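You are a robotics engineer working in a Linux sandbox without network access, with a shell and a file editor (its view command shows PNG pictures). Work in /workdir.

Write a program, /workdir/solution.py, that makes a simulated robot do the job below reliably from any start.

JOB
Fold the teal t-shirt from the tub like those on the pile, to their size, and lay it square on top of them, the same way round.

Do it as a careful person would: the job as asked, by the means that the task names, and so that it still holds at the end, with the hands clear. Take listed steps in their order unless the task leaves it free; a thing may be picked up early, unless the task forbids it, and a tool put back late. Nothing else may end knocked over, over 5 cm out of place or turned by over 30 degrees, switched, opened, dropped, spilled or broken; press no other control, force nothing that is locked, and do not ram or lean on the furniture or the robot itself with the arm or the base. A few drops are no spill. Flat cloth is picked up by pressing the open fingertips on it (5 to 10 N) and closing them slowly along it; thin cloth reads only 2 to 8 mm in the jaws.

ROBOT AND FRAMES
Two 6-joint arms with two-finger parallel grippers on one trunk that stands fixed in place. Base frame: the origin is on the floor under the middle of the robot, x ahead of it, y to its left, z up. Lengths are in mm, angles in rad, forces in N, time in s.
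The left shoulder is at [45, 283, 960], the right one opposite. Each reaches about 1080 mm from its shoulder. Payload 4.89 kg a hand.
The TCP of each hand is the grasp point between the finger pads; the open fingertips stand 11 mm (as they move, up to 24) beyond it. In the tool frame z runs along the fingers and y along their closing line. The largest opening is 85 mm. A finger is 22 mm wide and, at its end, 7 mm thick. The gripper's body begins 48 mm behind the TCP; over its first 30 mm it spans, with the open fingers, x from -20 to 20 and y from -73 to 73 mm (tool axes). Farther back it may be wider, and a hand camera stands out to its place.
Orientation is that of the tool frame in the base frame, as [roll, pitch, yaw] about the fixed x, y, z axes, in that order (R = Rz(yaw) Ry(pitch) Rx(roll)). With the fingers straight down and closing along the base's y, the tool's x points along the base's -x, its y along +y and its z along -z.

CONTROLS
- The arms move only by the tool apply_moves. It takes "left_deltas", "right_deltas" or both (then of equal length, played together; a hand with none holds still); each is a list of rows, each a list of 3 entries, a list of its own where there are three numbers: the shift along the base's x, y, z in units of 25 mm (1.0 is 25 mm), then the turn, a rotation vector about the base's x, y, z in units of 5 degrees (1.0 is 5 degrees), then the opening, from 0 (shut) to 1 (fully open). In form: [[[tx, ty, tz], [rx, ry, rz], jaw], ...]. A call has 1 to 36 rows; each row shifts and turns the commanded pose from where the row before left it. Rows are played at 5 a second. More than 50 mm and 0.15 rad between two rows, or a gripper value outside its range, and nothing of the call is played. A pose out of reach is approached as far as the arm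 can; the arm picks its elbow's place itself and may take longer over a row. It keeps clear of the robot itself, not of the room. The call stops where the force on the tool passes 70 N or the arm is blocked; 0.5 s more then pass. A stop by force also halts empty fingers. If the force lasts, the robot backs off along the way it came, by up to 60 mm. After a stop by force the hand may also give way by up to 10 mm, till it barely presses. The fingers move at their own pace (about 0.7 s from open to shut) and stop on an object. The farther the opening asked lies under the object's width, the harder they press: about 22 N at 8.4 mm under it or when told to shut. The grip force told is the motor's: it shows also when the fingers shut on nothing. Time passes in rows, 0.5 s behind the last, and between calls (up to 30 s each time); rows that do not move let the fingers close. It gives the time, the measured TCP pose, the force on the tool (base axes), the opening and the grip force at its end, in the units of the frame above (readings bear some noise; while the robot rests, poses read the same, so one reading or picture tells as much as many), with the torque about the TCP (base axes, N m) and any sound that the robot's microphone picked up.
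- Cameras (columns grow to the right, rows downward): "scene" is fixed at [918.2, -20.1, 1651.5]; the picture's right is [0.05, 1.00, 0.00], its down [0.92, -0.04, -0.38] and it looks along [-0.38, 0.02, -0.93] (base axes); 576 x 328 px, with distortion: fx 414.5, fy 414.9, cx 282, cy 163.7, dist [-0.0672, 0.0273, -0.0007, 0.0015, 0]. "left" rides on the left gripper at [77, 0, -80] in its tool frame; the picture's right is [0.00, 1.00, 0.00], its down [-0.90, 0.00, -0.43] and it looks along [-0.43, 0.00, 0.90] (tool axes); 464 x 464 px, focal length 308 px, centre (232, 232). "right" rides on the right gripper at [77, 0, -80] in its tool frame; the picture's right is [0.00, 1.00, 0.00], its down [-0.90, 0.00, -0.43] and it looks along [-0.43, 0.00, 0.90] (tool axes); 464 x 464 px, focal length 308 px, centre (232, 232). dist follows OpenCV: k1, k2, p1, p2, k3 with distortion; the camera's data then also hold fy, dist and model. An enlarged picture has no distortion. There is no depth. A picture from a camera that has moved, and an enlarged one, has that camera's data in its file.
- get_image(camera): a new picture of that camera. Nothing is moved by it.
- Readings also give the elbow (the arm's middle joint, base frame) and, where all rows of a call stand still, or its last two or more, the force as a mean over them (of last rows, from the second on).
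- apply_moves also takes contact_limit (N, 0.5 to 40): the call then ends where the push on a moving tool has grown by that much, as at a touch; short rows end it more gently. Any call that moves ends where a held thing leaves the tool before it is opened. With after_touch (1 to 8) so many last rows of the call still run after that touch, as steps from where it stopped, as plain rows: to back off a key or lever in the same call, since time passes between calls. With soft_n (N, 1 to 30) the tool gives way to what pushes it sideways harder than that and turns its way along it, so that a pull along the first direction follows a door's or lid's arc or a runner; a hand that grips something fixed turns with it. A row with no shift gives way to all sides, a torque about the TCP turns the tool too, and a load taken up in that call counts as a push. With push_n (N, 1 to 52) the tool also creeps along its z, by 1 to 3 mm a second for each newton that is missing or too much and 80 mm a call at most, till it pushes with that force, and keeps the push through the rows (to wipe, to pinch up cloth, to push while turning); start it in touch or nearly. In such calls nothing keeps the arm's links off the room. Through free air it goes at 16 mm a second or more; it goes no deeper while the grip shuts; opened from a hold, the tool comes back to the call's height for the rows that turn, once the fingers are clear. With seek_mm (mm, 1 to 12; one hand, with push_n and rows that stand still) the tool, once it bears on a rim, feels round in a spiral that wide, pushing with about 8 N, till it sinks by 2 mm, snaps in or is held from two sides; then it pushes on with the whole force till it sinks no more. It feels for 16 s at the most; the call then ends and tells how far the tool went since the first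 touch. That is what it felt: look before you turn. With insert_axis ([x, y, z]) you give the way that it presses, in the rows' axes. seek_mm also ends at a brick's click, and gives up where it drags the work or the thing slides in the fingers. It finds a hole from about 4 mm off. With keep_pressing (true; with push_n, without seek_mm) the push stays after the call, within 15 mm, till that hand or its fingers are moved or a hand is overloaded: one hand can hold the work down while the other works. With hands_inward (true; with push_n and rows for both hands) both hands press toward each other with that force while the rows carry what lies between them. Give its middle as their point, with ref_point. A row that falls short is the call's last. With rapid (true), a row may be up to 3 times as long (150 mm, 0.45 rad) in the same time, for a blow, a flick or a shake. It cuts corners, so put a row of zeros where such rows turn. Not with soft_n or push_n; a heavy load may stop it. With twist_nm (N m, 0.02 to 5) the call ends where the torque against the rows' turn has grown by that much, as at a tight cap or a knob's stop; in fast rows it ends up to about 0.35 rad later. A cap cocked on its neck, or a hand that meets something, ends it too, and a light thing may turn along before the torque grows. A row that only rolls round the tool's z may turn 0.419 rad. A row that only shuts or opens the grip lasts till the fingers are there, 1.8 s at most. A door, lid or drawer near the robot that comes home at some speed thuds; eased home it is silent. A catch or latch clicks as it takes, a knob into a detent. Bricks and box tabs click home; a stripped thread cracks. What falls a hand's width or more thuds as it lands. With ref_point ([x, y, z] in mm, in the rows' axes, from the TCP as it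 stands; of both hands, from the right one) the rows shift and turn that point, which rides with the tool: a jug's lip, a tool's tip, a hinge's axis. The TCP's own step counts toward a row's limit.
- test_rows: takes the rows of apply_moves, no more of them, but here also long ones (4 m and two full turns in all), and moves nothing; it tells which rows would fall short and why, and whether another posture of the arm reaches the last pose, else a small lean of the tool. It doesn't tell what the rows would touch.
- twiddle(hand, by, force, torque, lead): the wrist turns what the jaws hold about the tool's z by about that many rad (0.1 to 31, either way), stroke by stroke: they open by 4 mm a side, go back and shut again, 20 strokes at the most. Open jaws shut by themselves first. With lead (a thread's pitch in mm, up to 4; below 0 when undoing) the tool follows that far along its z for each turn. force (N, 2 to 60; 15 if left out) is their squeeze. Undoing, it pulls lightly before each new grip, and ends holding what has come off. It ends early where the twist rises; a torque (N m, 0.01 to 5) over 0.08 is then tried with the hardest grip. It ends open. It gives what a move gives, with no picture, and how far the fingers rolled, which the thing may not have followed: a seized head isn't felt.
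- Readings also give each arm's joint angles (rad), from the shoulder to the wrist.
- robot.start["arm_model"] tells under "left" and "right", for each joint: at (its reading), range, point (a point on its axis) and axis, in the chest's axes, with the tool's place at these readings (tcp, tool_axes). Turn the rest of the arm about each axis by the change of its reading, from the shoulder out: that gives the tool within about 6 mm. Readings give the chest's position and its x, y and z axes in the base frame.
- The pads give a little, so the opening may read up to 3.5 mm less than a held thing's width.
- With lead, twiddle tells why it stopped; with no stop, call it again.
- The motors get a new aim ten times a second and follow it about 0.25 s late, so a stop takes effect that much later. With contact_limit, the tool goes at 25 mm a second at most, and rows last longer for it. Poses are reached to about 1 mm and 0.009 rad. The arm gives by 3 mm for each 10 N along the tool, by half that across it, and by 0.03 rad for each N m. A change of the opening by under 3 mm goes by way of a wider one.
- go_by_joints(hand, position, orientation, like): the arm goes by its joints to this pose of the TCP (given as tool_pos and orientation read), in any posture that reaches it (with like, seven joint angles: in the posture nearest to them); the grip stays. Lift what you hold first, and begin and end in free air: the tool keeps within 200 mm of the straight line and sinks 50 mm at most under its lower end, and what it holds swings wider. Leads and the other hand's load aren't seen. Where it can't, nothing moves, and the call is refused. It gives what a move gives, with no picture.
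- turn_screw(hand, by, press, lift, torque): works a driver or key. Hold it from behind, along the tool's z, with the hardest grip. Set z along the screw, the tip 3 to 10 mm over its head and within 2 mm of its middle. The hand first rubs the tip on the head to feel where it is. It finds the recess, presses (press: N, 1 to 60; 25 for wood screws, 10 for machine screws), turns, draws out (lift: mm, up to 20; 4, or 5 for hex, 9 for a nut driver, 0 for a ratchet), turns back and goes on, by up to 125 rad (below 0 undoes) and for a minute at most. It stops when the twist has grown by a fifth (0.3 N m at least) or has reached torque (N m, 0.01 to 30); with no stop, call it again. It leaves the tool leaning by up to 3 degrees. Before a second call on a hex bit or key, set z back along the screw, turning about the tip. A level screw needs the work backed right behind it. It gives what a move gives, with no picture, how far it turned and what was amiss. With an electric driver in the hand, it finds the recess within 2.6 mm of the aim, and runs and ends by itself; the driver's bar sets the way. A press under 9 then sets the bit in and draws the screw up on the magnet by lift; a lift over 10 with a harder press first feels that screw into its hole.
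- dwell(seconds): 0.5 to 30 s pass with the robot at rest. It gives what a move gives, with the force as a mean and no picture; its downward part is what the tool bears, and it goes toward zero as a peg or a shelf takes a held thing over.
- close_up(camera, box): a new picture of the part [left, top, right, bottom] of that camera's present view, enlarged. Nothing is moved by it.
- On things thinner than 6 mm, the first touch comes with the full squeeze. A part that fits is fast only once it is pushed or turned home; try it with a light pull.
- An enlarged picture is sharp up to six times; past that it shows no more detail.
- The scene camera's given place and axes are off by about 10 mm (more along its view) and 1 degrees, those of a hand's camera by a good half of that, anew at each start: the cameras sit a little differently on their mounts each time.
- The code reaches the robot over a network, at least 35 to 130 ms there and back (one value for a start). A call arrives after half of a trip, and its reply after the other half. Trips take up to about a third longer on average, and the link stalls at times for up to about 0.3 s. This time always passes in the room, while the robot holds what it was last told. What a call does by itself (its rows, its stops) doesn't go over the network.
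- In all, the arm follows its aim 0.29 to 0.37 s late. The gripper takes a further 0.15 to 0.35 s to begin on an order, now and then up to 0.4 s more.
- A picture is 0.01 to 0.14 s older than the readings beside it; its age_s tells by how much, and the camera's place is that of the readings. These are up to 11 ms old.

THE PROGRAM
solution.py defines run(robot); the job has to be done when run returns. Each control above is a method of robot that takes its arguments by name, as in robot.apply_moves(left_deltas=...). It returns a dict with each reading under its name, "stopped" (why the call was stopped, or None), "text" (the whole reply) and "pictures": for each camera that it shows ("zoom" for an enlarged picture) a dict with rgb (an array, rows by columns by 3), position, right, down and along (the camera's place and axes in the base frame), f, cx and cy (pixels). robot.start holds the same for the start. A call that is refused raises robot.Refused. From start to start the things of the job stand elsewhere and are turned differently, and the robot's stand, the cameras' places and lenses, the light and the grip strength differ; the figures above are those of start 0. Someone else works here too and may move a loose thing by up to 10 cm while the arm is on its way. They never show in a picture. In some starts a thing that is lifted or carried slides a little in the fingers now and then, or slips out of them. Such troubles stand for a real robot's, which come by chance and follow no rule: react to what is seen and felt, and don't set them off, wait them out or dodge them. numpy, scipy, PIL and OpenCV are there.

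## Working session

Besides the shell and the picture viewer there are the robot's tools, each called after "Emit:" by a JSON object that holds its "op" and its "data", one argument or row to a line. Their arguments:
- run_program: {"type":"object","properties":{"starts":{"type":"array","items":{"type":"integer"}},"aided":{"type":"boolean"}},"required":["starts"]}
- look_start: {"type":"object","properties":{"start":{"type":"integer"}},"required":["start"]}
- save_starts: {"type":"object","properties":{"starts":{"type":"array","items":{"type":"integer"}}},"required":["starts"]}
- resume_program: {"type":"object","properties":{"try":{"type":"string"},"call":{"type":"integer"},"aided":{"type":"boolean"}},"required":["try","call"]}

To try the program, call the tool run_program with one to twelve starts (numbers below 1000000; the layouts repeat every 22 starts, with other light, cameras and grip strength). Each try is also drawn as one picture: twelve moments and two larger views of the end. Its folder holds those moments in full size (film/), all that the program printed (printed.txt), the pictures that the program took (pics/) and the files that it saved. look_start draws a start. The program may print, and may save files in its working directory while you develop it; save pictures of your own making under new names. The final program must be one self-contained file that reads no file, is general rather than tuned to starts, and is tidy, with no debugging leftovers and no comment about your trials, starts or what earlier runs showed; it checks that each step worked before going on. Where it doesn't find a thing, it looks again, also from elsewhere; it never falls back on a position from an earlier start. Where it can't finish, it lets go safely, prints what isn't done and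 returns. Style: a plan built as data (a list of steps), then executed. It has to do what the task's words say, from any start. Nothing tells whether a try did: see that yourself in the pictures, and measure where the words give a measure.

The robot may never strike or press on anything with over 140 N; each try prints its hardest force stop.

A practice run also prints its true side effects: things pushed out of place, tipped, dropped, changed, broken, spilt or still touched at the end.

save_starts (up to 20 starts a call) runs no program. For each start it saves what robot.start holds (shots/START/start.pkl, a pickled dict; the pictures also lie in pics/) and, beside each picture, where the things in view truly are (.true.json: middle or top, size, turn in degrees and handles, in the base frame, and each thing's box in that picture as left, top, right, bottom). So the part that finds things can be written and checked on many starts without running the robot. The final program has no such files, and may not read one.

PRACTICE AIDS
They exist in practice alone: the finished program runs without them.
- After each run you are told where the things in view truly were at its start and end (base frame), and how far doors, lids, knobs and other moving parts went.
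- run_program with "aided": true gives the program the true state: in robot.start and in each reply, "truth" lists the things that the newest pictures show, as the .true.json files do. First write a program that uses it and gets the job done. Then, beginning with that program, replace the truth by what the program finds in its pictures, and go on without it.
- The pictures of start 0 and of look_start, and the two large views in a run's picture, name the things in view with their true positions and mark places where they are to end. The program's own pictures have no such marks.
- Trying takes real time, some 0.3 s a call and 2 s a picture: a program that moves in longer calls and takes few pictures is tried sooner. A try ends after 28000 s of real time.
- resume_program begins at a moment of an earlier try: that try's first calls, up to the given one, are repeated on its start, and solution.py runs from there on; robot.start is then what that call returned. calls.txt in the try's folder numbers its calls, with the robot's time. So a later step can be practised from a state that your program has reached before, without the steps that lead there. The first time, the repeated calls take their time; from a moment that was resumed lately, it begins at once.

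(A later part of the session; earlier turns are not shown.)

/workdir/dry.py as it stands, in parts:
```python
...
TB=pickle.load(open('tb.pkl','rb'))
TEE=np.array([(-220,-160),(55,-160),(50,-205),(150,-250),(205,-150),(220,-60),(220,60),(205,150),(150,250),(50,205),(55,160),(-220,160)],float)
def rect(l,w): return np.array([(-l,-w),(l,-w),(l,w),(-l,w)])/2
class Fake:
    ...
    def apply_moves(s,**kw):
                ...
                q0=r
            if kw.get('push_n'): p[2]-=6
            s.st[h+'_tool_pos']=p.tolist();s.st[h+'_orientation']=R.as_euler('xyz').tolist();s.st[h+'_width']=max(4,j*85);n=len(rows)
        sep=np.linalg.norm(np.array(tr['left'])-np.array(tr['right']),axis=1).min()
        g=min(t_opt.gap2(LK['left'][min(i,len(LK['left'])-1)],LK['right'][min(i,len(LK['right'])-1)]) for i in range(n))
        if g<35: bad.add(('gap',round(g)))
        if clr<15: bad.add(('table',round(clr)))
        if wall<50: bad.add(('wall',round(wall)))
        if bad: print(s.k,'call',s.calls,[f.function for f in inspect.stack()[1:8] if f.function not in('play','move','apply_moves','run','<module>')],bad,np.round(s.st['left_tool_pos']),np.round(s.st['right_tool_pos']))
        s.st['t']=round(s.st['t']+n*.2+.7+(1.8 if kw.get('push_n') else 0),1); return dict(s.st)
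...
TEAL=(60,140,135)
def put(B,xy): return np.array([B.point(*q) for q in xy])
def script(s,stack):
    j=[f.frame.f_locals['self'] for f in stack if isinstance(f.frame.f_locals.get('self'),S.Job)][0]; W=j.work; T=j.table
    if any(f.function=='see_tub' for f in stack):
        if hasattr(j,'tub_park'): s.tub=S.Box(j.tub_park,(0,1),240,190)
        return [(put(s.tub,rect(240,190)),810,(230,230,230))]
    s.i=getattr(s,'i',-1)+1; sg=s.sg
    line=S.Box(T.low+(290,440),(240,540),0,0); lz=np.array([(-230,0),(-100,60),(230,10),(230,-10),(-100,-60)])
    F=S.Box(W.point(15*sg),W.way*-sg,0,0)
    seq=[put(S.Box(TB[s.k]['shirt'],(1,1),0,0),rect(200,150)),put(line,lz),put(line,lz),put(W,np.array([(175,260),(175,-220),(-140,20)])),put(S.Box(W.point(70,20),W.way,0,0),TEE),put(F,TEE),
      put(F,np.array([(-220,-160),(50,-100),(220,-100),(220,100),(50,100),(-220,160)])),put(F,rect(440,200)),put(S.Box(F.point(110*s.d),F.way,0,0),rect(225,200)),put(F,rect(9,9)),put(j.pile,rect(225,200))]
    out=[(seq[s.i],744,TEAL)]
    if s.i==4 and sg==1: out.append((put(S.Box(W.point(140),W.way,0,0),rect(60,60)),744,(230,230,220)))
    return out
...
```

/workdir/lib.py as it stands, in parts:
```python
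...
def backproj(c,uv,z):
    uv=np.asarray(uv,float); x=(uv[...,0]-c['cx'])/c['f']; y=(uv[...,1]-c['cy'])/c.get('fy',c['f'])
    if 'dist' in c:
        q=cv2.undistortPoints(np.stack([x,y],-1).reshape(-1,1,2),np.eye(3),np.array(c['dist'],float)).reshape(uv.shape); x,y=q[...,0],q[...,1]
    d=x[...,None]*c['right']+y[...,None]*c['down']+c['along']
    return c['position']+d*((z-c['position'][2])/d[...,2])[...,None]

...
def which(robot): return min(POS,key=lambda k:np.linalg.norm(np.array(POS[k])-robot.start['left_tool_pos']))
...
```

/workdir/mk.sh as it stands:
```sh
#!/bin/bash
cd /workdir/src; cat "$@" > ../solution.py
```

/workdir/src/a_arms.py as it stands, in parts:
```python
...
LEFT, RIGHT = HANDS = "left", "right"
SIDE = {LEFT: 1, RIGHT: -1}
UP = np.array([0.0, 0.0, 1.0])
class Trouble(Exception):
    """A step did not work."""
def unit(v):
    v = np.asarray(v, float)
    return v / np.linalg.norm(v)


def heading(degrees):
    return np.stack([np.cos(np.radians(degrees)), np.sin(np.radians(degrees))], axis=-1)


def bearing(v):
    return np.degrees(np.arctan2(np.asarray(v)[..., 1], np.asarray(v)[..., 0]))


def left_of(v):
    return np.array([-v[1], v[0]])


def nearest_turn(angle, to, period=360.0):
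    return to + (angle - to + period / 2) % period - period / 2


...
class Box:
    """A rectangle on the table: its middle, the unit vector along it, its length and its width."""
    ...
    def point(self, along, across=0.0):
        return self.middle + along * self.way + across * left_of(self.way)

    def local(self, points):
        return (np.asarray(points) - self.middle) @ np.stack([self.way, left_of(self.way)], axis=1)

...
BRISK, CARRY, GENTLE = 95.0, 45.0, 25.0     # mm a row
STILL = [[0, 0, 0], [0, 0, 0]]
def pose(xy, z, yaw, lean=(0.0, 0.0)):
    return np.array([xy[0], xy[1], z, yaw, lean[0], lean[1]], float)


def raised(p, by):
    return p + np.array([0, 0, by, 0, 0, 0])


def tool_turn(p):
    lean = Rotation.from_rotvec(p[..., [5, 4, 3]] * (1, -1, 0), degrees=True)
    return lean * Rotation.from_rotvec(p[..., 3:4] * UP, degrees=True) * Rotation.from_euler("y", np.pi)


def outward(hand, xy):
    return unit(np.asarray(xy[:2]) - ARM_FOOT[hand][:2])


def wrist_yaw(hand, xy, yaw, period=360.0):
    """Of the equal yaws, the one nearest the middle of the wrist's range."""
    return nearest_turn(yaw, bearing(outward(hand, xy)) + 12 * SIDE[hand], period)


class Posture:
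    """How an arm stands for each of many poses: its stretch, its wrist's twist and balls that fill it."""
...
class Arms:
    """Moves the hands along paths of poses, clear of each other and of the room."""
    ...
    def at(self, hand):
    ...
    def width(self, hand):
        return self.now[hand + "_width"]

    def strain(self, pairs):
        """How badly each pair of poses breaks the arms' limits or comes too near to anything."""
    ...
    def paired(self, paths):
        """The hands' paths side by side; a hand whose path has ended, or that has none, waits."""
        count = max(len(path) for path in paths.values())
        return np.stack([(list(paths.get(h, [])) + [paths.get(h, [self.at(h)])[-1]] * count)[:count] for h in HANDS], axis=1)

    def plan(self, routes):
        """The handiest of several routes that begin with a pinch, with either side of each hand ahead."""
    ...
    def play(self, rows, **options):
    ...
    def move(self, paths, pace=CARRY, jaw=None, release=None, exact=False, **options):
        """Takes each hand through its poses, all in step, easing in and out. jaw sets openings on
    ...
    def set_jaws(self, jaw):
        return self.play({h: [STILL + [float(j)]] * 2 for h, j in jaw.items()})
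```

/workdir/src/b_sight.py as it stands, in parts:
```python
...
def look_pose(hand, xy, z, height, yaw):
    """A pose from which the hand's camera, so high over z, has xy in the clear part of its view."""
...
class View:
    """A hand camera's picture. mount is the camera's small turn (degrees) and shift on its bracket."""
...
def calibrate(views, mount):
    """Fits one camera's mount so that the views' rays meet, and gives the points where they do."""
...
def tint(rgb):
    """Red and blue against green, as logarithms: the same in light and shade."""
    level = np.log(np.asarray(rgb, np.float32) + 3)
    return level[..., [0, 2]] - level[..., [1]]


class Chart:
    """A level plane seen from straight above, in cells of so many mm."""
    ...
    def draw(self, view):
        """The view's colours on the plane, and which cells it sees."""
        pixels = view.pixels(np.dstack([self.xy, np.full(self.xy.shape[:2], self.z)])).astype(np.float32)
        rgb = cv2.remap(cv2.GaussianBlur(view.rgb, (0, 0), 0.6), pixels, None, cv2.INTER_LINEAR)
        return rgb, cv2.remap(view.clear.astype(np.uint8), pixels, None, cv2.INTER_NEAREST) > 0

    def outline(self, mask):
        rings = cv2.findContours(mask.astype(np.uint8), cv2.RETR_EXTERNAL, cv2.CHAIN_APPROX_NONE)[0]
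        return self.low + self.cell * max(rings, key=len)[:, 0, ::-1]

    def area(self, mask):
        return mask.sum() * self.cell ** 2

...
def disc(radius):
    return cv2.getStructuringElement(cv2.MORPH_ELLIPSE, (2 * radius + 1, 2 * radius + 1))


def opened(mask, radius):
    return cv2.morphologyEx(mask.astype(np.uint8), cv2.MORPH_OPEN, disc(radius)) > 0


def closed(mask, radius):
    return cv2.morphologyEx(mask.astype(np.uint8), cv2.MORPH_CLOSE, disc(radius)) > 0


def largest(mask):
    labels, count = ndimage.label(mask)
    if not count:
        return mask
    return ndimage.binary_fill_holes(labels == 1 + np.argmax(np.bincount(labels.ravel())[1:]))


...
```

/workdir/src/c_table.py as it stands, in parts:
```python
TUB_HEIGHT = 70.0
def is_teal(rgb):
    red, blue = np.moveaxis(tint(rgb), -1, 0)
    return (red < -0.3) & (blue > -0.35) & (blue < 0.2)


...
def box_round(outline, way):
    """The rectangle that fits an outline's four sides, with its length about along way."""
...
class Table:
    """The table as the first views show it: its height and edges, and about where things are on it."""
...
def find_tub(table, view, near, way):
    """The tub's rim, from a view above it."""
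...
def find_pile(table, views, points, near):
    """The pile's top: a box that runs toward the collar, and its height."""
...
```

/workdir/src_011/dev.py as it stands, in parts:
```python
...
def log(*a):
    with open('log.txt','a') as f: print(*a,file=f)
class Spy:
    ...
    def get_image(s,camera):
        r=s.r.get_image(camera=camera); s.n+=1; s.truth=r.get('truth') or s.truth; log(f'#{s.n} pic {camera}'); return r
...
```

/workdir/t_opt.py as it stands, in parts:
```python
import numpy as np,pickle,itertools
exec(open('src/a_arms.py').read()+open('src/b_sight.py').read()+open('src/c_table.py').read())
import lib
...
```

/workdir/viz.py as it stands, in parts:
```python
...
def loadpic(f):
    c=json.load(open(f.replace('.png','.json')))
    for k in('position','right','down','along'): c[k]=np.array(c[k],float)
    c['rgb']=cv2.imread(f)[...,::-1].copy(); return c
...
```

```bash
cd /workdir/src; cat > d_cloth.py <<'E'


BODY_WIDTH = 345.0          # a t-shirt's width at the hem


class Cloth:
    """The teal shirt as one view shows it."""

    def __init__(self, view, near, z):
        self.chart = chart = Chart(near - 480, near + 480, z, 2)
        self.rgb, sees = chart.draw(view)
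        teal = opened(is_teal(self.rgb) & sees, 1)
        self.mask = largest(closed(teal, 4))
        self.area = chart.area(self.mask)
        self.found = self.area > 6000
        if self.found:
            self.whole = not (cv2.dilate(self.mask.astype(np.uint8), disc(3)).astype(bool) & ~sees).any()
            self.outline = chart.outline(self.mask)
            self.points = chart.xy[::2, ::2][self.mask[::2, ::2]]
            self.middle = self.points.mean(axis=0)
            badge = largest(opened(self.mask & (tint(self.rgb)[..., 0] > -0.2), 2))
            self.badge = chart.xy[badge].mean(axis=0) if chart.area(badge) > 1500 else None

    def tip(self, end, depth=30.0):
        """Where to pinch the tip of the cloth at a point of its outline, and the yaw to do it with."""
        distance = np.linalg.norm(self.points - end, axis=1)
        return self.points[distance < depth].mean(axis=0), bearing(self.points[distance < 2 * depth].mean(axis=0) - end)

    def end_toward(self, way):
        return self.outline[np.argmax(self.outline @ way)]

    def ends_of(self, line, inset):
        """The two points of a line that lie so far inside the cloth's outline."""
        along, across = line.local(self.points).T
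        on = along[abs(across) < 5]
        if len(on) < 20:
            raise Trouble("a fold line misses the shirt")
        return line.point(on.min() - 2 + inset), line.point(on.max() + 2 - inset)


def line_through(points, way):
    """The line that fits points, running about along way, and how far they stray from it."""
    if len(points) < 10:
        raise Trouble("an edge of the shirt was not found")
    dx, dy, x, y = cv2.fitLine(points.astype(np.float32), cv2.DIST_HUBER, 3, 0.01, 0.01).ravel()
    line = Box((x, y), np.array([dx, dy]) * np.sign(way @ (dx, dy)))
    return line, np.percentile(abs(line.local(points)[:, 1]), 92)


class Body:
    """The shirt's body, found by its square lower end. frame starts at the hem and runs to the
    collar; a side is 1 for the frame's left and -1 for its right."""

    def __init__(self, cloth):
        best = (-np.inf,)
        for turn in range(0, 360, 3):
            along, across = Box(cloth.middle, heading(turn)).local(cloth.points).T
            hem = np.percentile(along, 0.7) - 2
            lower = along < hem + 190
            right, left = np.percentile(across[lower], [0.7, 99.3]) + [-2, 2]
            fill = lower.sum() * 16 / (190 * (left - right))
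            misfit = max(0, abs((left - right) / BODY_WIDTH - 0.96) - 0.07)
            best = max(best, (fill - misfit, turn, hem, (left + right) / 2, left - right))
        self.score, turn, hem, middle, width = best
        self.frame = frame = Box(Box(cloth.middle, heading(turn)).point(hem, middle), heading(turn), 0, width)
        self.cloth = cloth
        self.along, self.across = frame.local(cloth.outline).T
        frame.length = self.along.max()

    def corner(self, side):
        return self.cloth.outline[np.argmax(np.where(self.along < 130, side * self.across - self.along, -np.inf))]

    def cuff(self, side):
        upper = self.along > self.frame.length / 2
        return self.cloth.outline[np.argmax(np.where(upper, side * self.across + 0.4 * self.along, -np.inf))]

    def edge(self, side, upto=220):
        picked = (self.along > 35) & (self.along < upto) & (side * self.across > 0)
        return line_through(self.cloth.outline[picked], self.frame.way)

    def hem(self, side):
        picked = (self.along < 70) & (side * self.across > -70) & (side * self.across < self.frame.width / 2 - 35)
        return line_through(self.cloth.outline[picked], -side * left_of(self.frame.way))

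    def flaws(self, side):
        """How far one side is from lying flat: its edges, the corner between them and its sleeve."""
        (edge, bends), (hem, waves) = self.edge(side), self.hem(side)
        cuff = self.cuff(side)
        return [bends / 6, waves / 6, abs(edge.way @ hem.way) / 0.17,
                np.hypot(edge.local(self.corner(side))[1], hem.local(self.corner(side))[1]) / 14,
                30 / max(1, side * edge.local(cuff)[1]), 425 / self.frame.length]

    def centre_line(self, side):
        """The line from the middle of the hem through the print, from the side that lies flat."""
        edge, hem = self.edge(side)[0], self.hem(side)[0]
        start = hem.point(abs(edge.local(hem.middle)[1]) * -1 + BODY_WIDTH / 2)
        return Box(start, self.cloth.badge - start, self.frame.length)
E
cat > e_job.py <<'E'


# ---------------------------------------------------------------- routes for held cloth

def carried(spots, stations):
    """Takes the hands along as one. A station: their middle, their turn so far, their height, their lean."""
    middle = np.mean([p[:2] for p in spots.values()], axis=0)
    return {h: [pose(Box(xy, heading(turn)).point(*(p[:2] - middle)), z, p[3] + turn, lean) for xy, turn, z, lean in stations]
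            for h, p in spots.items()}


def joined(*routes):
    return {h: [p for route in routes for p in np.atleast_2d(route[h])] for h in routes[0]}


def hung_and_laid(spots, z, end, way, line, depth, rise=150.0):
    """Lifts cloth till it hangs, turns the line from the right hand to the left to a bearing and
    lays the cloth out along way, so that the middle between the hands comes down at end."""
    middle = (spots[LEFT][:2] + spots[RIGHT][:2]) / 2
    turn = nearest_turn(line - bearing(spots[LEFT] - spots[RIGHT]), 0)
    start = end - (depth + 15) * way
    return carried(spots, [(middle, 0, z + rise, (0, 0)), ((middle + start) / 2, turn / 2, z + (rise + depth) / 2 + 20, (0, 0)),
                           (start, turn, z + depth + 20, (0, 0)), (end - (depth / 2 + 20) * way, turn, z + depth / 2 + 10, -15 * way),
                           (end - 35 * way, turn, z + 40, -28 * way), (end, turn, z + 17, -30 * way)])


def turned_over(spots, z, crease, drop):
    """Takes held cloth over a crease, whose way is the way that the flap goes."""
    return {h: [pose(p[:2] - crease.way * crease.local(p[:2])[0] * share, z + max(drop, -crease.local(p[:2])[0] * height),
                     p[3], crease.way * lean)
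                for share, height, lean in ((0.5, 0.5, 10), (1, 0.8, 0), (1.5, 0.65, -15), (2, 0, -28))]
            for h, p in spots.items()}


def towed(packet, goal, grip, z, top):
    """Draws a packet by one point of its border, so that it trails behind and ends on the goal."""
    lever = np.hypot(*grip) + (packet.length ** 2 + packet.width ** 2) / 12 / np.hypot(*grip)
    ends = [box.point(*grip) for box in (packet, goal)]
    first, last = unit(ends[0] - packet.middle), unit(ends[1] - goal.middle)
    start, end = ends[0] - lever * first, ends[1] - lever * last
    guides = np.array([start, start + 190 * first, end - 250 * last, end])
    t = np.linspace(0, 1, 13)[:, None]
    places = np.hstack([(1 - t) ** 3, 3 * t * (1 - t) ** 2, 3 * t * t * (1 - t), t ** 3]) @ guides
    turns = np.unwrap(bearing(np.hstack([(1 - t) ** 2, 2 * t * (1 - t), t * t]) @ np.diff(guides, axis=0)), period=360)
    places += lever * heading(turns)
    heights = np.interp(goal.distance(places), (70, 200), (top + 26, z + 24))
    heights[[0, -1]] = z, top + 16
    return [pose(xy, height, turn, -20 * heading(turn)) for xy, height, turn in zip(places, heights, turns)]


# ---------------------------------------------------------------- the job

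SURVEY = [((620, 0), -90), ((620, 650), -90), ((560, 400), 0), ((620, 300), 90), ((620, 1000), 90)]
SURVEY_LEVEL, SURVEY_HEIGHT = 750.0, 650.0
WORK_BEARING = -5.0         # the shirt is laid along this line, which both arms can follow


class Job:
    def __init__(self, robot):
        self.robot, self.arms = robot, Arms(robot)
        self.mounts = {LEFT: np.zeros(6), RIGHT: np.zeros(6)}
        self.holding = set()
        self.standby = pose((430, min(self.arms.at(RIGHT)[1], -330)), 1100, 0)

    # ------------------------------------------------------------ looking

    def go(self, paths, pace=CARRY, **options):
        stopped = self.arms.move(paths, pace, **options)
        if stopped and "contact_limit" not in options:
            raise Trouble(stopped)
        for hand in self.holding:
            if self.arms.width(hand) < 0.9:
                raise Trouble(f"the {hand} hand lost the cloth")

    def look(self, xy, z, height, yaw, hand=LEFT):
        """Takes a picture from above a point, with the right hand out of the way if it is free."""
        paths = {hand: [look_pose(hand, xy, z, height, yaw)]}
        if hand == LEFT and RIGHT not in self.holding:
            paths[RIGHT] = [self.standby]
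        self.go(paths, BRISK, jaw={hand: 1.0})
        return View(self.robot.get_image(camera=hand)["pictures"][hand], self.mounts[hand])

    def see_shirt(self, near=None, thickness=4.0, height=620.0, yaw=WORK_BEARING, hand=LEFT):
        near = self.work.point(-60) if near is None else near
        z = self.table.z + thickness
        cloth = Cloth(self.look(near, z, height, yaw, hand), near, z)
        if not cloth.found:
            raise Trouble("the shirt is not in view")
        return cloth

    def survey(self):
        arms = self.arms
        self.go({RIGHT: [self.standby], LEFT: [pose(arms.at(LEFT), 1180, 0)]}, BRISK, jaw={LEFT: 1, RIGHT: 1})
        views = [self.look(xy, SURVEY_LEVEL, SURVEY_HEIGHT, yaw) for xy, yaw in SURVEY]
        table = Table(views, calibrate(views, self.mounts[LEFT]))
        self.work = Box((max(table.low[0] + 270, 520, 520 + 0.2 * table.low[1]), table.low[1] + 275), heading(WORK_BEARING))
        self.standby = pose((430, table.low[1] - 260), table.z + 340, 30)
        near = table.places["pile"]
        close = [self.look(near, table.z + 40, 400, bearing(outward(LEFT, near)) + turn) for turn in (75, -75)]
        points = calibrate(views + close, self.mounts[LEFT])
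        self.table = table = Table(views, points)
        self.pile, self.pile_z = find_pile(table, close, points, near)
        arms.floor, arms.wall, arms.blocks["pile"] = table.z, table.high[0], (self.pile, self.pile_z)
        between = (table.places["shirt"] + table.places["tub"]) / 2
        others = [self.look(between, table.z, 450, yaw, RIGHT) for yaw in (100, -10)]
        calibrate(views + others, self.mounts[RIGHT])

    # ------------------------------------------------------------ the tub

    def see_tub(self, near, turn):
        view = self.look(near, self.table.z + TUB_HEIGHT, 420, bearing(outward(LEFT, near)))
        tub = find_tub(self.table, view, near, heading(turn))
        if tub.width > tub.length:
            tub = Box(tub.middle, heading(nearest_turn(bearing(tub.way) + 90, turn, 180)), tub.width, tub.length)
        return tub, Cloth(view, near, self.table.z + 20)

    def slide_tub(self, tub, cloth, routes):
        """Takes the tub by a long wall and slides it along the handiest route of middles and bearings."""
        z, options = self.table.z + TUB_HEIGHT - 44, []
        for route in routes:
            boxes = [tub] + [Box(middle, heading(turn), tub.length, tub.width) for middle, turn in route]
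            turns = [bearing(b.way) for b in boxes]
            yaw = wrist_yaw(LEFT, route[0][0], (turns[0] + turns[-1]) / 2, 180) - (turns[0] + turns[-1]) / 2
            for along, across in product((0, -45, 45), (tub.width / 2 - 3, 3 - tub.width / 2)):
                path = [pose(b.point(along, across), z, yaw + turn) for b, turn in zip(boxes, turns)]
                stretch = Posture(LEFT, path).stretch
                spare = min(0.97 - stretch.max(), stretch.min() - 0.24, 0.02)
                crowded = cloth.found and np.linalg.norm(cloth.points - path[0][:2], axis=1).min() < 55
                cost = crowded - spare + abs(along) * 1e-4 + abs(turns[-1] - turns[0]) * 1e-5 + path[-1][0] * 1e-5
                options.append((cost, path, boxes[-1]))
        _, path, end = min(options, key=lambda o: o[0])
        self.arms.blocks.pop("tub", None)
        self.go({LEFT: [raised(path[0], 120), raised(path[0], 55)]}, BRISK, jaw={LEFT: 0.55})
        self.go({LEFT: path[:1]}, GENTLE, exact=True, contact_limit=8)
        self.arms.set_jaws({LEFT: 0})
        self.go({LEFT: path[1:]}, 40, exact=True)
        self.go({LEFT: [raised(self.arms.at(LEFT), 100)]}, release={LEFT: 0.4})
        self.arms.blocks["tub"] = end, self.table.z + TUB_HEIGHT
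        return bearing(end.way)

    def park_tub(self):
        table = self.table
        self.tub_home, cloth = self.see_tub(table.places["tub"], 0)
        tub = self.tub_home
        x = min(table.high[0] - tub.width / 2 - 25, 910 + tub.width / 2)
        beside = table.chart.xy[table.taken & (table.chart.xy[..., 0] > x - tub.width / 2 - 20)][:, 1]
        y = min(table.low[1] + 750, *beside[beside > table.low[1] + 450]) - tub.length / 2 - 30
        self.tub_bend, self.tub_park = np.array([tub.middle[0] + 80, y - 50]), np.array([x, y])
        routes = [[(self.tub_bend, turn / 2), (self.tub_park - (60, 0), turn), (self.tub_park, turn)] for turn in (-90, 90)]
        self.tub_turn = self.slide_tub(tub, cloth, routes)

    def return_tub(self):
        tub, cloth = self.see_tub(self.tub_park, self.tub_turn)
        self.slide_tub(tub, cloth, [[(self.tub_park - (60, 0), self.tub_turn), (self.tub_bend, self.tub_turn / 2),
                                     (self.tub_home.middle, bearing(self.tub_home.way))]])

    # ------------------------------------------------------------ handling cloth

    def spot(self, xy, yaw, lean=(0.0, 0.0)):
        return pose(xy, self.table.z, yaw, lean)

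    def pinch(self, routes, opening=0.5):
        """Pinches the cloth at the start of the handiest route and gives the rest of that route."""
        arms, route = self.arms, self.arms.plan(routes)
        self.go({h: [raised(path[0], 140), raised(path[0], 55)] for h, path in route.items()}, BRISK,
                jaw={h: opening for h in route})
        empty = list(route)
        for attempt in range(3):
            above = {h: [route[h][0] - np.r_[9 * tool_turn(route[h][0]).apply(UP), 0, 0, 0]] for h in empty}
            self.go(above, exact=True, release={h: min(1.0, opening + 0.12 * attempt) for h in empty if attempt})
            jaws = [arms.jaw[empty[0]]] + list(np.linspace(arms.jaw[empty[0]], 0, 5)) + [0]
            arms.play({h: [STILL + [float(j)] for j in jaws] for h in empty}, push_n=7 + attempt)
            empty = [h for h in empty if arms.width(h) < 1.7]
            if not empty:
                self.holding |= set(route)
                return {h: path[1:] for h, path in route.items()}
        raise Trouble(f"the {empty[0]} hand pinched no cloth")

    def let_go(self, away=(0.0, 0.0), hands=HANDS):
        """Opens the hands and draws them off the cloth, first along it and then up."""
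        hands = [h for h in hands if h in self.holding]
        self.holding -= set(hands)
        aside = {h: self.arms.at(h) + np.r_[away, 6, 0, 0, 0] for h in hands}
        self.go({h: [p, raised(p, 110)] for h, p in aside.items()}, release={h: 0.4 for h in hands})

    def work_cloth(self, routes, away, pace=40):
        self.go(self.pinch(routes), pace)
        self.let_go(away)

    def trail(self):
        """Lets the shirt hang from the left hand and draws it out along the table; gives the line."""
        z = self.table.z
        start = np.array([max(self.table.low[0] + 230, 500), self.table.low[1] + 100])
        end = start + (110, 530)
        yaw = wrist_yaw(LEFT, end, bearing(end - start), 180)
        self.go({LEFT: [raised(self.arms.at(LEFT), 200), pose(start, z + 530, yaw),
                        pose(start + 0.95 * (end - start), z + 50, yaw), pose(end, z + 14, yaw)]})
        return start, end

    def spread(self, span, depth, shift=0.0):
        """Lifts the shirt with both hands, pulls the held edge straight and lays it out away from the robot."""
        arms, work, z = self.arms, self.work, self.table.z
        spots = {h: arms.at(h) for h in HANDS}
        yaws = {h: nearest_turn(WORK_BEARING + 90, p[3].clip(-120, 120), 180) for h, p in spots.items()}

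        def hold(along, height, half):
            return {h: pose(work.point(along, shift + s * half + max(0, half - 215)), z + height, yaws[h],
                            -s * (25 + height / 30) * left_of(work.way)) for h, s in SIDE.items()}

        last = min(215, depth - 210)
        first = last - depth - 25
        start = hold(first, depth + 25, span / 2)
        turn = nearest_turn(WORK_BEARING + 90 - bearing(spots[LEFT] - spots[RIGHT]), 0)
        middle = (spots[LEFT] + spots[RIGHT])[:2] / 2
        lift = carried(spots, [((middle + work.point(first, shift)) / 2, turn / 2, z + 90 + depth / 2, (0, 0))])
        for h in HANDS:
            lift[h][0][3:] = (spots[h] + start[h])[3:] / 2
        self.go({h: [raised(spots[h], 150), lift[h][0], start[h]] for h in HANDS})
        reach = (min(520, span + 190) - span) / 2
        self.go({h: [arms.at(h) + np.r_[s * reach * left_of(work.way), 0, 0, 0, 0]] for h, s in SIDE.items()}, 12, contact_limit=3)
        span = np.linalg.norm((arms.at(LEFT) - arms.at(RIGHT))[:3]) - 14
        self.go(joined(hold(first + 20, depth + 5, span / 2), hold(last - 30, 55, span / 2), hold(last, 14, span / 2)))
        self.let_go()

    def pinch_tips(self, cloth, *choices):
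        """Pinches tips of the cloth; each choice gives hands and their points of its outline."""
        self.pinch([{h: [self.spot(*cloth.tip(end))] for h, end in choice.items()} for choice in choices])

    def spread_by(self, cloth, choices, depth, shift=0.0):
        self.pinch_tips(cloth, *choices)
        self.spread(np.linalg.norm((self.arms.at(LEFT) - self.arms.at(RIGHT))[:2]) - 35, depth, shift)

    def shake_out(self):
        """Hangs the shirt by its lowest tip twice over and lays it out between the last two tips."""
        cloth = self.see_shirt(self.table.places["shirt"], height=480)
        self.pinch_tips(cloth, {LEFT: cloth.end_toward(heading(-150))})
        start, end = self.trail()
        self.let_go()
        cloth = self.see_shirt((start + end) / 2)
        self.pinch_tips(cloth, {LEFT: cloth.end_toward(start - end)})
        start, end = self.trail()
        cloth = self.see_shirt(end + unit(start - end) * 440, height=430, yaw=bearing(end - start), hand=RIGHT)
        self.pinch_tips(cloth, {RIGHT: cloth.end_toward(start - end)})
        self.spread(np.linalg.norm((self.arms.at(LEFT) - self.arms.at(RIGHT))[:2]) - 40, 380)
E
cat > x_fold.py <<'E'

VAR={1:('A1',1,'V1'),3:('A1',1,'V3'),13:('A1',1,'V1'),19:('A2',1,'V1'),20:('A2',1,'V2'),
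     0:('B',-1,'V1'),7:('B',-1,'V1'),9:('B',-1,'V3'),12:('B',-1,'V1'),5:('B',0,'V2'),8:('B',0,'V2'),21:('B',0,'V2')}
def tell(b,c):
    try: fl=[np.round(b.flaws(s),2).tolist() for s in(1,-1)]
    except Trouble as e: fl=e
    log('BODY score',round(b.score,2),'W',round(b.frame.width),'L',round(b.frame.length),'way',round(bearing(b.frame.way)),'area',round(c.area),'badge',c.badge is not None and np.round(b.frame.local(c.badge)).tolist(),fl)
def run(robot):
    k=which(robot); robot=Spy(robot); j=Job(robot); log(k,VAR[k])
    try: experiment(j,k,*VAR[k])
    except Exception: log(traceback.format_exc())
def arrange(j,want,cuffs):
    W=j.work; L=left_of(W.way)
    c=j.see_shirt(); apex=c.end_toward(-W.way); far={s:c.end_toward(W.way*.5+s*L) for s in(1,-1)}
    keep=-1
    if cuffs and c.badge is not None: keep=min(far,key=lambda s:np.linalg.norm(far[s]-c.badge))
    log('STAGE apex keep',keep)
    j.spread_by(c,[{LEFT:far[1],RIGHT:apex} if keep==1 else {LEFT:apex,RIGHT:far[-1]}],440)
    for n in range(6):
        c=j.see_shirt(); b=Body(c); tell(b,c); F=b.frame
        if b.score<.7: raise Trouble('messy')
        collar=int(np.sign(F.way@L))
        if abs(F.way@L)>.7:
            near=collar
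            if want in(0,collar):
                if c.badge is not None and max(b.flaws(near))<1+.15*n: return b,near
                p=[b.corner(near),b.cuff(near)][::collar]
                log('STAGE flip'); j.spread_by(c,[{RIGHT:p[0],LEFT:p[1]}],455,-50*collar)
            else:
                p=[(b.corner if collar==1 else b.cuff)(s) for s in(1,-1)]
                log('STAGE end'); j.spread_by(c,[{RIGHT:p[0],LEFT:p[1]},{RIGHT:p[1],LEFT:p[0]}],450)
        else:
            right=-int(np.sign(F.way@W.way)); ch=[]
            for col in(1,-1):
                if want in(0,col):
                    p=[b.corner(right),b.cuff(right)][::col]; ch.append({RIGHT:p[0],LEFT:p[1]})
            log('STAGE side'); j.spread_by(c,ch,455,-50*want)
    raise Trouble('not arranged')
def by_y(j,a,b):
    a,b=sorted((a,b),key=lambda p:p[1]); return {RIGHT:a,LEFT:b}
def both(a,b): return [{LEFT:a,RIGHT:b},{LEFT:b,RIGHT:a}]
def long_edge(j,c,way,toward):
    F=Box(c.middle,way); al,ac=F.local(c.outline).T; s=np.sign(left_of(way)@toward)
    e,r=line_through(c.outline[(al>al.min()+50)&(al<al.max()-70)&(s*ac>0)],way); log('edge stray',round(r,1),'bearing',round(bearing(e.way)))
    return e,s
def experiment(j,k,method,want,tow):
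    j.survey(); j.park_tub(); T=j.table; W=j.work; z=T.z; P=j.pile; L=left_of(W.way); half=P.width/2
    log('mounts',j.mounts,T.z,T.low,'pile',P.length,P.width,bearing(P.way),j.pile_z)
    log('STAGE shake'); j.shake_out()
    b,near=arrange(j,want,want==-1 or k==5); c=b.cloth; F=b.centre_line(near); collar=near; ax=bearing(F.way)
    log('centre line',F.middle,ax)
    ridge=lambda c,line:by_y(j,*[j.spot(xy,bearing(line.way)) for xy in c.ends_of(line,17)])
    log('STAGE first fold',method)
    if method=='B':
        sp=ridge(c,Box(F.point(0,near*half),F.way))
        j.work_cloth([joined(sp,hung_and_laid(sp,z,W.point(-130),-W.way,WORK_BEARING+90,355))],-30*W.way)
        c=j.see_shirt(); e,s=long_edge(j,c,L*collar,-W.way); out=-s*left_of(e.way)
        log('STAGE second fold')
        sp=ridge(c,Box(e.middle+out*(P.width-2),e.way)); m=(sp[LEFT]+sp[RIGHT])[:2]/2
        st=[(m+out*d,0,z+h,-out*l) for d,h,l in((-45,80,0),(-115,165,0),(-95,125,10),(-25,45,26),(6,19,30))]
        j.work_cloth([joined(sp,carried(sp,st))],30*out)
    else:
        if method=='A1':
            sp=by_y(j,*[j.spot(*c.tip(e)) for e in(b.corner(near),b.cuff(near))]); loc={h:F.local(p[:2]) for h,p in sp.items()}
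            G=Box(W.point(-10,-235*collar),L*collar); fin={h:G.point(q[0],-q[1]) for h,q in loc.items()}; line=bearing(fin[LEFT]-fin[RIGHT])
            r=hung_and_laid(sp,z,(fin[LEFT]+fin[RIGHT])/2,heading(line-90),line,455)
            r2=turned_over({h:p[-1] for h,p in r.items()},z,Box(W.point(-10+half+4),-W.way),16)
            j.work_cloth([joined(sp,r,r2)],-30*W.way)
        else:
            sp=ridge(c,Box(F.point(0,near*half),F.way))
            j.work_cloth([joined(sp,hung_and_laid(sp,z,W.point(half),W.way,WORK_BEARING+90,355))],30*W.way)
        c=j.see_shirt(); e,s=long_edge(j,c,L*collar,W.way); inn=s*left_of(e.way)
        log('STAGE second fold')
        G=Box(c.middle,e.way); al,ac=G.local(c.outline).T
        ends=[c.outline[np.argmax(np.where(al<al.min()+130,-s*ac-al,-1e9))],c.outline[np.argmax(np.where(al>0,-s*ac+.4*al,-1e9))]]
        sp=by_y(j,*[j.spot(*c.tip(q),15*inn) for q in ends])
        j.work_cloth([joined(sp,turned_over(sp,z,Box(e.middle-inn*(P.width+4),inn),20))],30*inn,32)
    c=j.see_shirt(W.point(-40),8,520); S=box_round(c.outline,L*collar); al,ac=S.local(c.outline).T; top=np.percentile(al,97)
    log('STAGE half fold; strip',round(S.length),round(S.width),round(bearing(S.way)),'top',top)
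    if method=='B':
        a,b2=[j.spot(S.point(top-P.length+4,s*(S.width/2-18)),bearing(S.way)+90) for s in(1,-1)]; R=[]
        for sp in both(a,b2):
            d=bearing(sp[LEFT]-sp[RIGHT])
            if want==0:
                way=-heading(bearing(P.way)/2); end=np.array([max(T.low[0]+140,400),T.low[1]+200])
            else: way=-S.way; end=W.point(-30,0)
            turn=nearest_turn(bearing(-way)-bearing(S.way),0)
            if want==0 and abs(nearest_turn(d+turn-90,0))>90: continue
            R.append(joined(sp,hung_and_laid(sp,z,end,way,d+turn,235,250)))
        j.work_cloth(R,30*way,36); near=end-way*110; pw=-way
    else:
        a,b2=[j.spot(c.ends_of(Box(S.point(0,s*(S.width/2-24)),S.way),18)[1],bearing(S.way),-15*S.way) for s in(1,-1)]
        cr=Box(S.point(top-P.length+4),-S.way)
        j.work_cloth([joined(sp,turned_over(sp,z,cr,24)) for sp in both(a,b2)],-30*S.way,36); near=cr.point(110); pw=-S.way
    c=j.see_shirt(near,15,430); B=box_round(c.outline,pw); log('STAGE tow',tow,'packet',round(B.length),round(B.width),round(bearing(B.way)),B.middle)
    corner=B.local(c.end_toward(left_of(B.way)-B.way))
    grip={'V1':B.local(c.tip(B.point(*corner),42)[0]),'V2':np.array([0,B.width/2-18]),'V3':np.array([18-B.length/2,0])}[tow]
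    j.work_cloth([{LEFT:towed(B,P,grip,z,j.pile_z)}],25*unit(P.point(*grip)-P.middle),30)
    for n in range(2):
        c=j.see_shirt(P.middle,j.pile_z-z+12,400,bearing(outward(LEFT,P.middle))); B=box_round(c.outline,P.way); turn=nearest_turn(bearing(P.way)-bearing(B.way),0)
        log('RESULT',round(B.length),round(B.width),np.round(P.local(B.middle)),round(-turn,1))
        if n: break
        if k%2:
            log('STAGE press'); yaw=wrist_yaw(LEFT,B.middle,bearing(B.way),90); p=pose(B.middle,j.pile_z+22,yaw); err=P.middle-B.middle
            j.go({LEFT:[raised(p,100),p]},jaw={LEFT:1}); j.arms.play({LEFT:[STILL+[1.]]*3},push_n=8,keep_pressing=True)
            j.arms.move({LEFT:[j.arms.at(LEFT)+np.r_[err,0,np.clip(turn,-25,25),0,0]]},10,exact=True,push_n=8)
            j.go({LEFT:[raised(j.arms.at(LEFT),100)]})
        else:
            log('STAGE pull'); cs=[np.array([a*B.length/2,b*B.width/2]) for a in(1,-1) for b in(1,-1)]
            q=max(cs,key=lambda q:(P.point(*q)-B.point(*q))@unit(B.point(*q)-B.middle)); xy,yaw=c.tip(c.end_toward(B.point(*q)-B.middle),42)
            d=P.point(*B.local(xy))-xy; log('corner',q,d); p=pose(xy,j.pile_z+4,yaw); e=pose(xy+d,j.pile_z+14,yaw+turn)
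            j.work_cloth([{LEFT:[p,raised(p,12),e]}],20*unit(xy-B.middle),15)
    j.return_tub()
E
cd ..; ./mk.sh a_arms.py b_sight.py c_table.py d_cloth.py e_job.py dev.py x_fold.py; python3 - <<'E'
import importlib.util,glob,numpy as np
sp=importlib.util.spec_from_file_location('s','solution.py'); S=importlib.util.module_from_spec(sp); sp.loader.exec_module(S)
from viz import loadpic
import lib
S.log=print
for k in (0,1,3,5,7,9,12,13,19,20):
    F=[f for f in sorted(glob.glob(f'runs/011_start{k}/pics/*.png')) if '000_' not in f][14:17]
    for f in F:
        p=loadpic(f); c=S.Cloth(S.View(p,np.zeros(6)),lib.backproj(p,np.array([232,153.]),744)[:2],744); b=S.Body(c); print(f[9:].replace('/pics',''),end=' '); S.tell(b,c)
E
```

```text
start0/077_left.png BODY score 0.95 W 330 L 478 way -75 area 128292 badge False [[0.38, 0.77, 1.92, 1.54, 4.71, 0.89], [0.64, 0.44, 1.02, 0.84, 0.28, 0.89]]
start1/076_left.png BODY score 0.99 W 324 L 452 way 93 area 145896 badge False [[0.22, 0.41, 0.4, 0.38, 0.44, 0.94], [0.33, 0.54, 0.08, 0.96, 1.47, 0.94]]
start1/086_left.png BODY score 1.0 W 332 L 458 way -6 area 147988 badge False [[0.22, 0.73, 0.37, 0.73, 0.66, 0.93], [0.32, 0.45, 0.21, 0.45, 1.01, 0.93]]
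start1/094_left.png BODY score 0.95 W 320 L 442 way -12 area 115468 badge False [[1.0, 0.75, 2.13, 1.32, 0.35, 0.96], [0.42, 0.32, 0.39, 0.12, 1.15, 0.96]]
start3/077_left.png BODY score 1.0 W 313 L 469 way -87 area 142896 badge False [[0.33, 0.33, 0.07, 0.74, 30.0, 0.91], [0.26, 0.4, 0.27, 0.51, 0.37, 0.91]]
start3/087_left.png BODY score 0.92 W 350 L 445 way 3 area 129016 badge False [[6.72, 2.74, 0.44, 2.49, 30.0, 0.96], [0.67, 1.78, 0.75, 1.75, 0.46, 0.96]]
start3/101_left.png BODY score 0.78 W 255 L 448 way -177 area 92908 badge False [[0.67, 1.32, 1.6, 1.7, 0.69, 0.95], [1.38, 0.68, 0.4, 1.35, 2.85, 0.95]]
start5/076_left.png BODY score 0.9 W 321 L 463 way -177 area 126584 badge [149.0, -7.0] [[3.84, 1.24, 1.4, 1.88, 30.0, 0.92], [0.61, 5.08, 3.47, 0.99, 30.0, 0.92]]
start5/087_left.png BODY score 0.94 W 307 L 433 way 147 area 112076 badge False [[0.26, 1.57, 1.44, 1.61, 0.7, 0.98], [1.6, 1.25, 0.81, 2.21, 6.24, 0.98]]
start5/095_left.png BODY score 0.92 W 293 L 433 way 147 area 102956 badge False [[1.06, 1.28, 0.12, 2.03, 0.9, 0.98], [1.41, 1.54, 0.63, 2.17, 5.32, 0.98]]
start7/076_left.png BODY score 0.87 W 309 L 423 way 99 area 134732 badge False [[2.48, 4.3, 3.44, 1.85, 3.04, 1.0], [3.03, 2.37, 0.15, 1.66, 0.34, 1.0]]
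start9/077_left.png BODY score 1.0 W 348 L 364 way 0 area 130252 badge False [[0.16, 0.33, 0.22, 0.32, 0.33, 1.17], [0.21, 0.36, 0.14, 0.5, 0.32, 1.17]]
start9/087_left.png BODY score 1.01 W 347 L 477 way -6 area 163900 badge [330.0, -1.0] [[0.18, 0.4, 0.03, 0.17, 0.99, 0.89], [0.2, 0.33, 0.06, 0.21, 0.66, 0.89]]
start9/097_left.png BODY score 1.01 W 343 L 467 way 177 area 159204 badge False [[0.22, 0.21, 0.19, 0.25, 0.49, 0.91], [0.17, 0.23, 0.33, 0.97, 0.61, 0.91]]
start12/076_left.png BODY score 1.0 W 321 L 460 way 93 area 150980 badge False [[0.19, 0.53, 0.58, 1.09, 0.62, 0.92], [0.23, 0.47, 0.18, 0.67, 0.57, 0.92]]
start12/086_left.png BODY score 0.95 W 302 L 460 way -9 area 131252 badge False [[0.48, 0.34, 0.32, 0.57, 1.21, 0.92], [0.79, 0.37, 0.94, 0.87, 0.63, 0.92]]
start12/094_left.png BODY score 0.96 W 307 L 459 way -9 area 125220 badge False [[0.45, 0.42, 0.3, 0.48, 1.18, 0.93], [0.5, 0.23, 0.93, 0.79, 1.52, 0.93]]
start13/077_left.png BODY score 1.0 W 349 L 370 way -6 area 134788 badge False [[0.31, 0.45, 0.06, 0.63, 0.34, 1.15], [0.17, 0.16, 0.26, 0.11, 0.32, 1.15]]
start13/087_left.png BODY score 1.01 W 350 L 470 way -3 area 163808 badge [328.0, -12.0] [[0.21, 0.21, 0.12, 0.35, 1.13, 0.9], [0.16, 0.51, 0.02, 0.44, 1.42, 0.9]]
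start13/097_left.png BODY score 1.01 W 335 L 458 way 174 area 151920 badge False [[0.24, 0.16, 0.07, 0.6, 0.59, 0.93], [0.18, 0.17, 0.15, 0.71, 0.38, 0.93]]
start19/078_left.png BODY score 0.94 W 306 L 464 way 15 area 138660 badge [334.0, 5.0] [[2.52, 0.23, 0.89, 0.14, 0.47, 0.92], [1.03, 1.19, 1.19, 1.7, 13.69, 0.92]]
start19/088_left.png BODY score 1.0 W 315 L 451 way 171 area 147240 badge False [[0.27, 0.21, 0.47, 1.3, 0.4, 0.94], [0.4, 0.25, 0.2, 0.59, 1.38, 0.94]]
start19/102_left.png BODY score 0.78 W 290 L 433 way 165 area 82164 badge False [[1.93, 0.46, 1.07, 1.55, 0.45, 0.98], [1.07, 0.57, 2.82, 2.03, 0.45, 0.98]]
start20/074_left.png BODY score 0.93 W 306 L 376 way -105 area 105296 badge [250.0, 45.0] [[0.21, 1.55, 0.17, 1.06, 0.81, 1.13], [0.61, 2.67, 2.2, 1.28, 0.68, 1.13]]
start20/085_left.png BODY score 0.88 W 268 L 459 way -3 area 117876 badge False [[0.37, 1.32, 0.79, 2.15, 1.95, 0.93], [0.44, 0.21, 0.45, 1.49, 0.89, 0.93]]
start20/093_left.png BODY score 0.86 W 280 L 460 way -3 area 106192 badge False [[0.45, 1.13, 0.81, 2.25, 1.97, 0.92], [0.41, 0.18, 1.14, 1.15, 0.47, 0.92]]
```

```bash
cd /workdir; python3 - <<'E'
s=open('dry.py').read()
a=s.index('TEE='); b=s.index('def rect')
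s=s[:a]+"H=[(0,172),(270,160),(262,192),(340,245),(425,135),(467,55),(452,0)]\nTEE=np.array(H+[(a,-b) for a,b in H[::-1]],float)-(233,0)\n"+s[b:]
a=s.index("    s.i=getattr(s,'i',-1)+1")
s=s[:a]+'''    s.i=getattr(s,'i',-1)+1; L=S.left_of(W.way); st=s.stage; m,want,tow=S.VAR[s.k]; WH=(230,230,220)
    line=S.Box((max(T.low[0]+230,500)+60,T.low[1]+385),(110,530)); lz=np.array([(-240,0),(-100,60),(245,10),(245,-10),(-100,-60)])
    def tee(way,mid,up,lo=-999,hi=999):
        F=S.Box(mid,way); t=TEE.copy(); t[:,1]=t[:,1].clip(lo,hi)
        return [(put(F,t),744,TEAL)]+[(put(S.Box(F.point(97),way),rect(60,60)),744,WH)]*up
    if s.i<3: return [([put(S.Box(TB[s.k]['shirt'],(1,1)),rect(200,150)),put(line,lz),put(line,lz)][s.i],744,TEAL)]
    if st.startswith('shake'): return [(put(W,np.array([(175,260),(175,-220),(-140,20)])),744,TEAL),(put(S.Box(W.point(30,80),W.way),rect(60,60)),744,WH)]
    if st=='apex keep -1': s.col=1; return tee(S.heading(97),W.point(0,50),0)
    if st=='apex keep 1' or st=='end': return tee(W.way,W.point(0),0)
    if st=='side': s.col=want or 1; return tee(S.heading(-5+s.col*102),W.point(0),s.k%2)
    if st=='flip': return tee(S.heading(-5+s.col*102),W.point(0),1)
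    c=s.col
    if st.startswith('first fold B'): return tee(L*c,W.point(-29),1,*((-999,101) if c==1 else (-101,999)))
    if st.startswith('first fold A'): return tee(L*c,W.point(-10),0,*((-101,999) if c==1 else (-999,101)))
    if st=='second fold': return tee(L*c,W.point(-25),0,-101,101)
    if st.startswith('half'):
        if want==0: B=S.Box((max(T.low[0]+140,400)+113,T.low[1]+200),S.heading(S.bearing(j.pile.way)/2))
        else: B=S.Box(W.point(-25,-110),-L)
        return [(put(B,rect(227,202)),755,TEAL)]
    return [(put(S.Box(j.pile.point(12,-15),S.heading(S.bearing(j.pile.way)+8)),rect(225,200)),788,TEAL)]
if __name__=='__main__':
  import time
  if os.path.exists('log.txt'): os.remove('log.txt')
  lg=S.log
  for k in map(int,sys.argv[1:]):
    f=Fake(k,script); f.stage=''
    def log(*a):
        t=' '.join(map(str,a)); lg(*a)
        if t.startswith('STAGE'): f.stage=t[6:]
        if 'Traceback' in t: print(t[-500:])
    S.log=log
    pl=S.Arms.plan
    def plan(a,routes):
        t=time.time(); r=pl(a,routes); lg('plan %.1fs'%(time.time()-t),'strain',a.strain(a.paired(r)).round(0).tolist())
        for h,p in r.items(): lg('   ',h[0],*[str(np.round(q).astype(int).tolist()).replace(' ','') for q in p])
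        return r
    S.Arms.plan=plan; t=time.time(); S.run(f); S.Arms.plan=pl; print(k,'t',f.st['t'],'pics',f.n,'cpu',round(time.time()-t))
'''
s=s.replace("print(s.k,'call',s.calls,","print(s.k,'call',s.calls,s.stage[:14],").replace("'play','move',","'play','move','go','experiment',")
open('dry.py','w').write(s)
s=open('t_opt.py').read()
s=s.replace("exec(open('src/a_arms.py').read()+open('src/b_sight.py').read()+open('src/c_table.py').read())","exec(open('src_011/a_arms.py').read()+open('src_011/b_sight.py').read()+open('src_011/c_table.py').read())")
open('t_opt.py','w').write(s)
s=open('src/x_fold.py').read()
s=s.replace("if c.badge is not None and max(b.flaws(near))<1+.15*n:","if c.badge is not None and max(b.flaws(near))<1.2+.1*n and c.area>135000:")
open('src/x_fold.py','w').write(s)
E
./mk.sh a_arms.py b_sight.py c_table.py d_cloth.py e_job.py dev.py x_fold.py; python3 dry.py 0 1 3 5 7 8 9 12 13 19 20 21 2>&1 | cut -c1-220
```

```text
Traceback (most recent call last):
  File "/workdir/dry.py", line 101, in <module>
    S.Arms.plan=plan; t=time.time(); S.run(f); S.Arms.plan=pl; print(k,'t',f.st['t'],'pics',f.n,'cpu',round(time.time()-t))
                                     ~~~~~^^^
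  File "/workdir/solution.py", line 889, in run
    k=which(robot); robot=Spy(robot); j=Job(robot); log(k,VAR[k])
      ^^^^^
NameError: name 'which' is not defined
```

```bash
cd /workdir; grep -E '^(POS=|def which)' src/x_unfold.py >> src/dev.py; ./mk.sh a_arms.py b_sight.py c_table.py d_cloth.py e_job.py dev.py x_fold.py; python3 dry.py 0 1 3 5 7 8 9 12 13 19 20 21 2>&1 | cut -c1-220
```

```text
0 t 273.4 pics 23 cpu 3
1 call 58 first fold A1 ['work_cloth'] {('right', 'near')} [607. 224. 858.] [ 587. -100.  805.]
1 t 248.9 pics 22 cpu 3
3 call 58 first fold A1 ['work_cloth'] {('right', 'near')} [607. 175. 860.] [ 587. -148.  807.]
3 t 253.3 pics 22 cpu 4
5 call 49 side ['spread', 'spread_by', 'arrange'] {('right', 'near')} [ 283.  517. 1239.] [ 253.  189. 1239.]
5 t 238.6 pics 22 cpu 3
7 call 41 apex keep 1 ['spread', 'spread_by', 'arrange'] {('gap', 33)} [ 377.  635. 1221.] [ 345.  269. 1221.]
7 t 245.2 pics 22 cpu 3
8 t 247.7 pics 22 cpu 3
9 t 244.1 pics 22 cpu 3
12 call 57 flip ['spread', 'spread_by', 'arrange'] {('gap', 31)} [ 307.  667. 1235.] [ 279.  330. 1236.]
12 t 267.9 pics 23 cpu 4
13 t 247.2 pics 22 cpu 3
19 t 251.3 pics 22 cpu 3
20 t 248.8 pics 22 cpu 3
21 t 242.2 pics 22 cpu 3
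```

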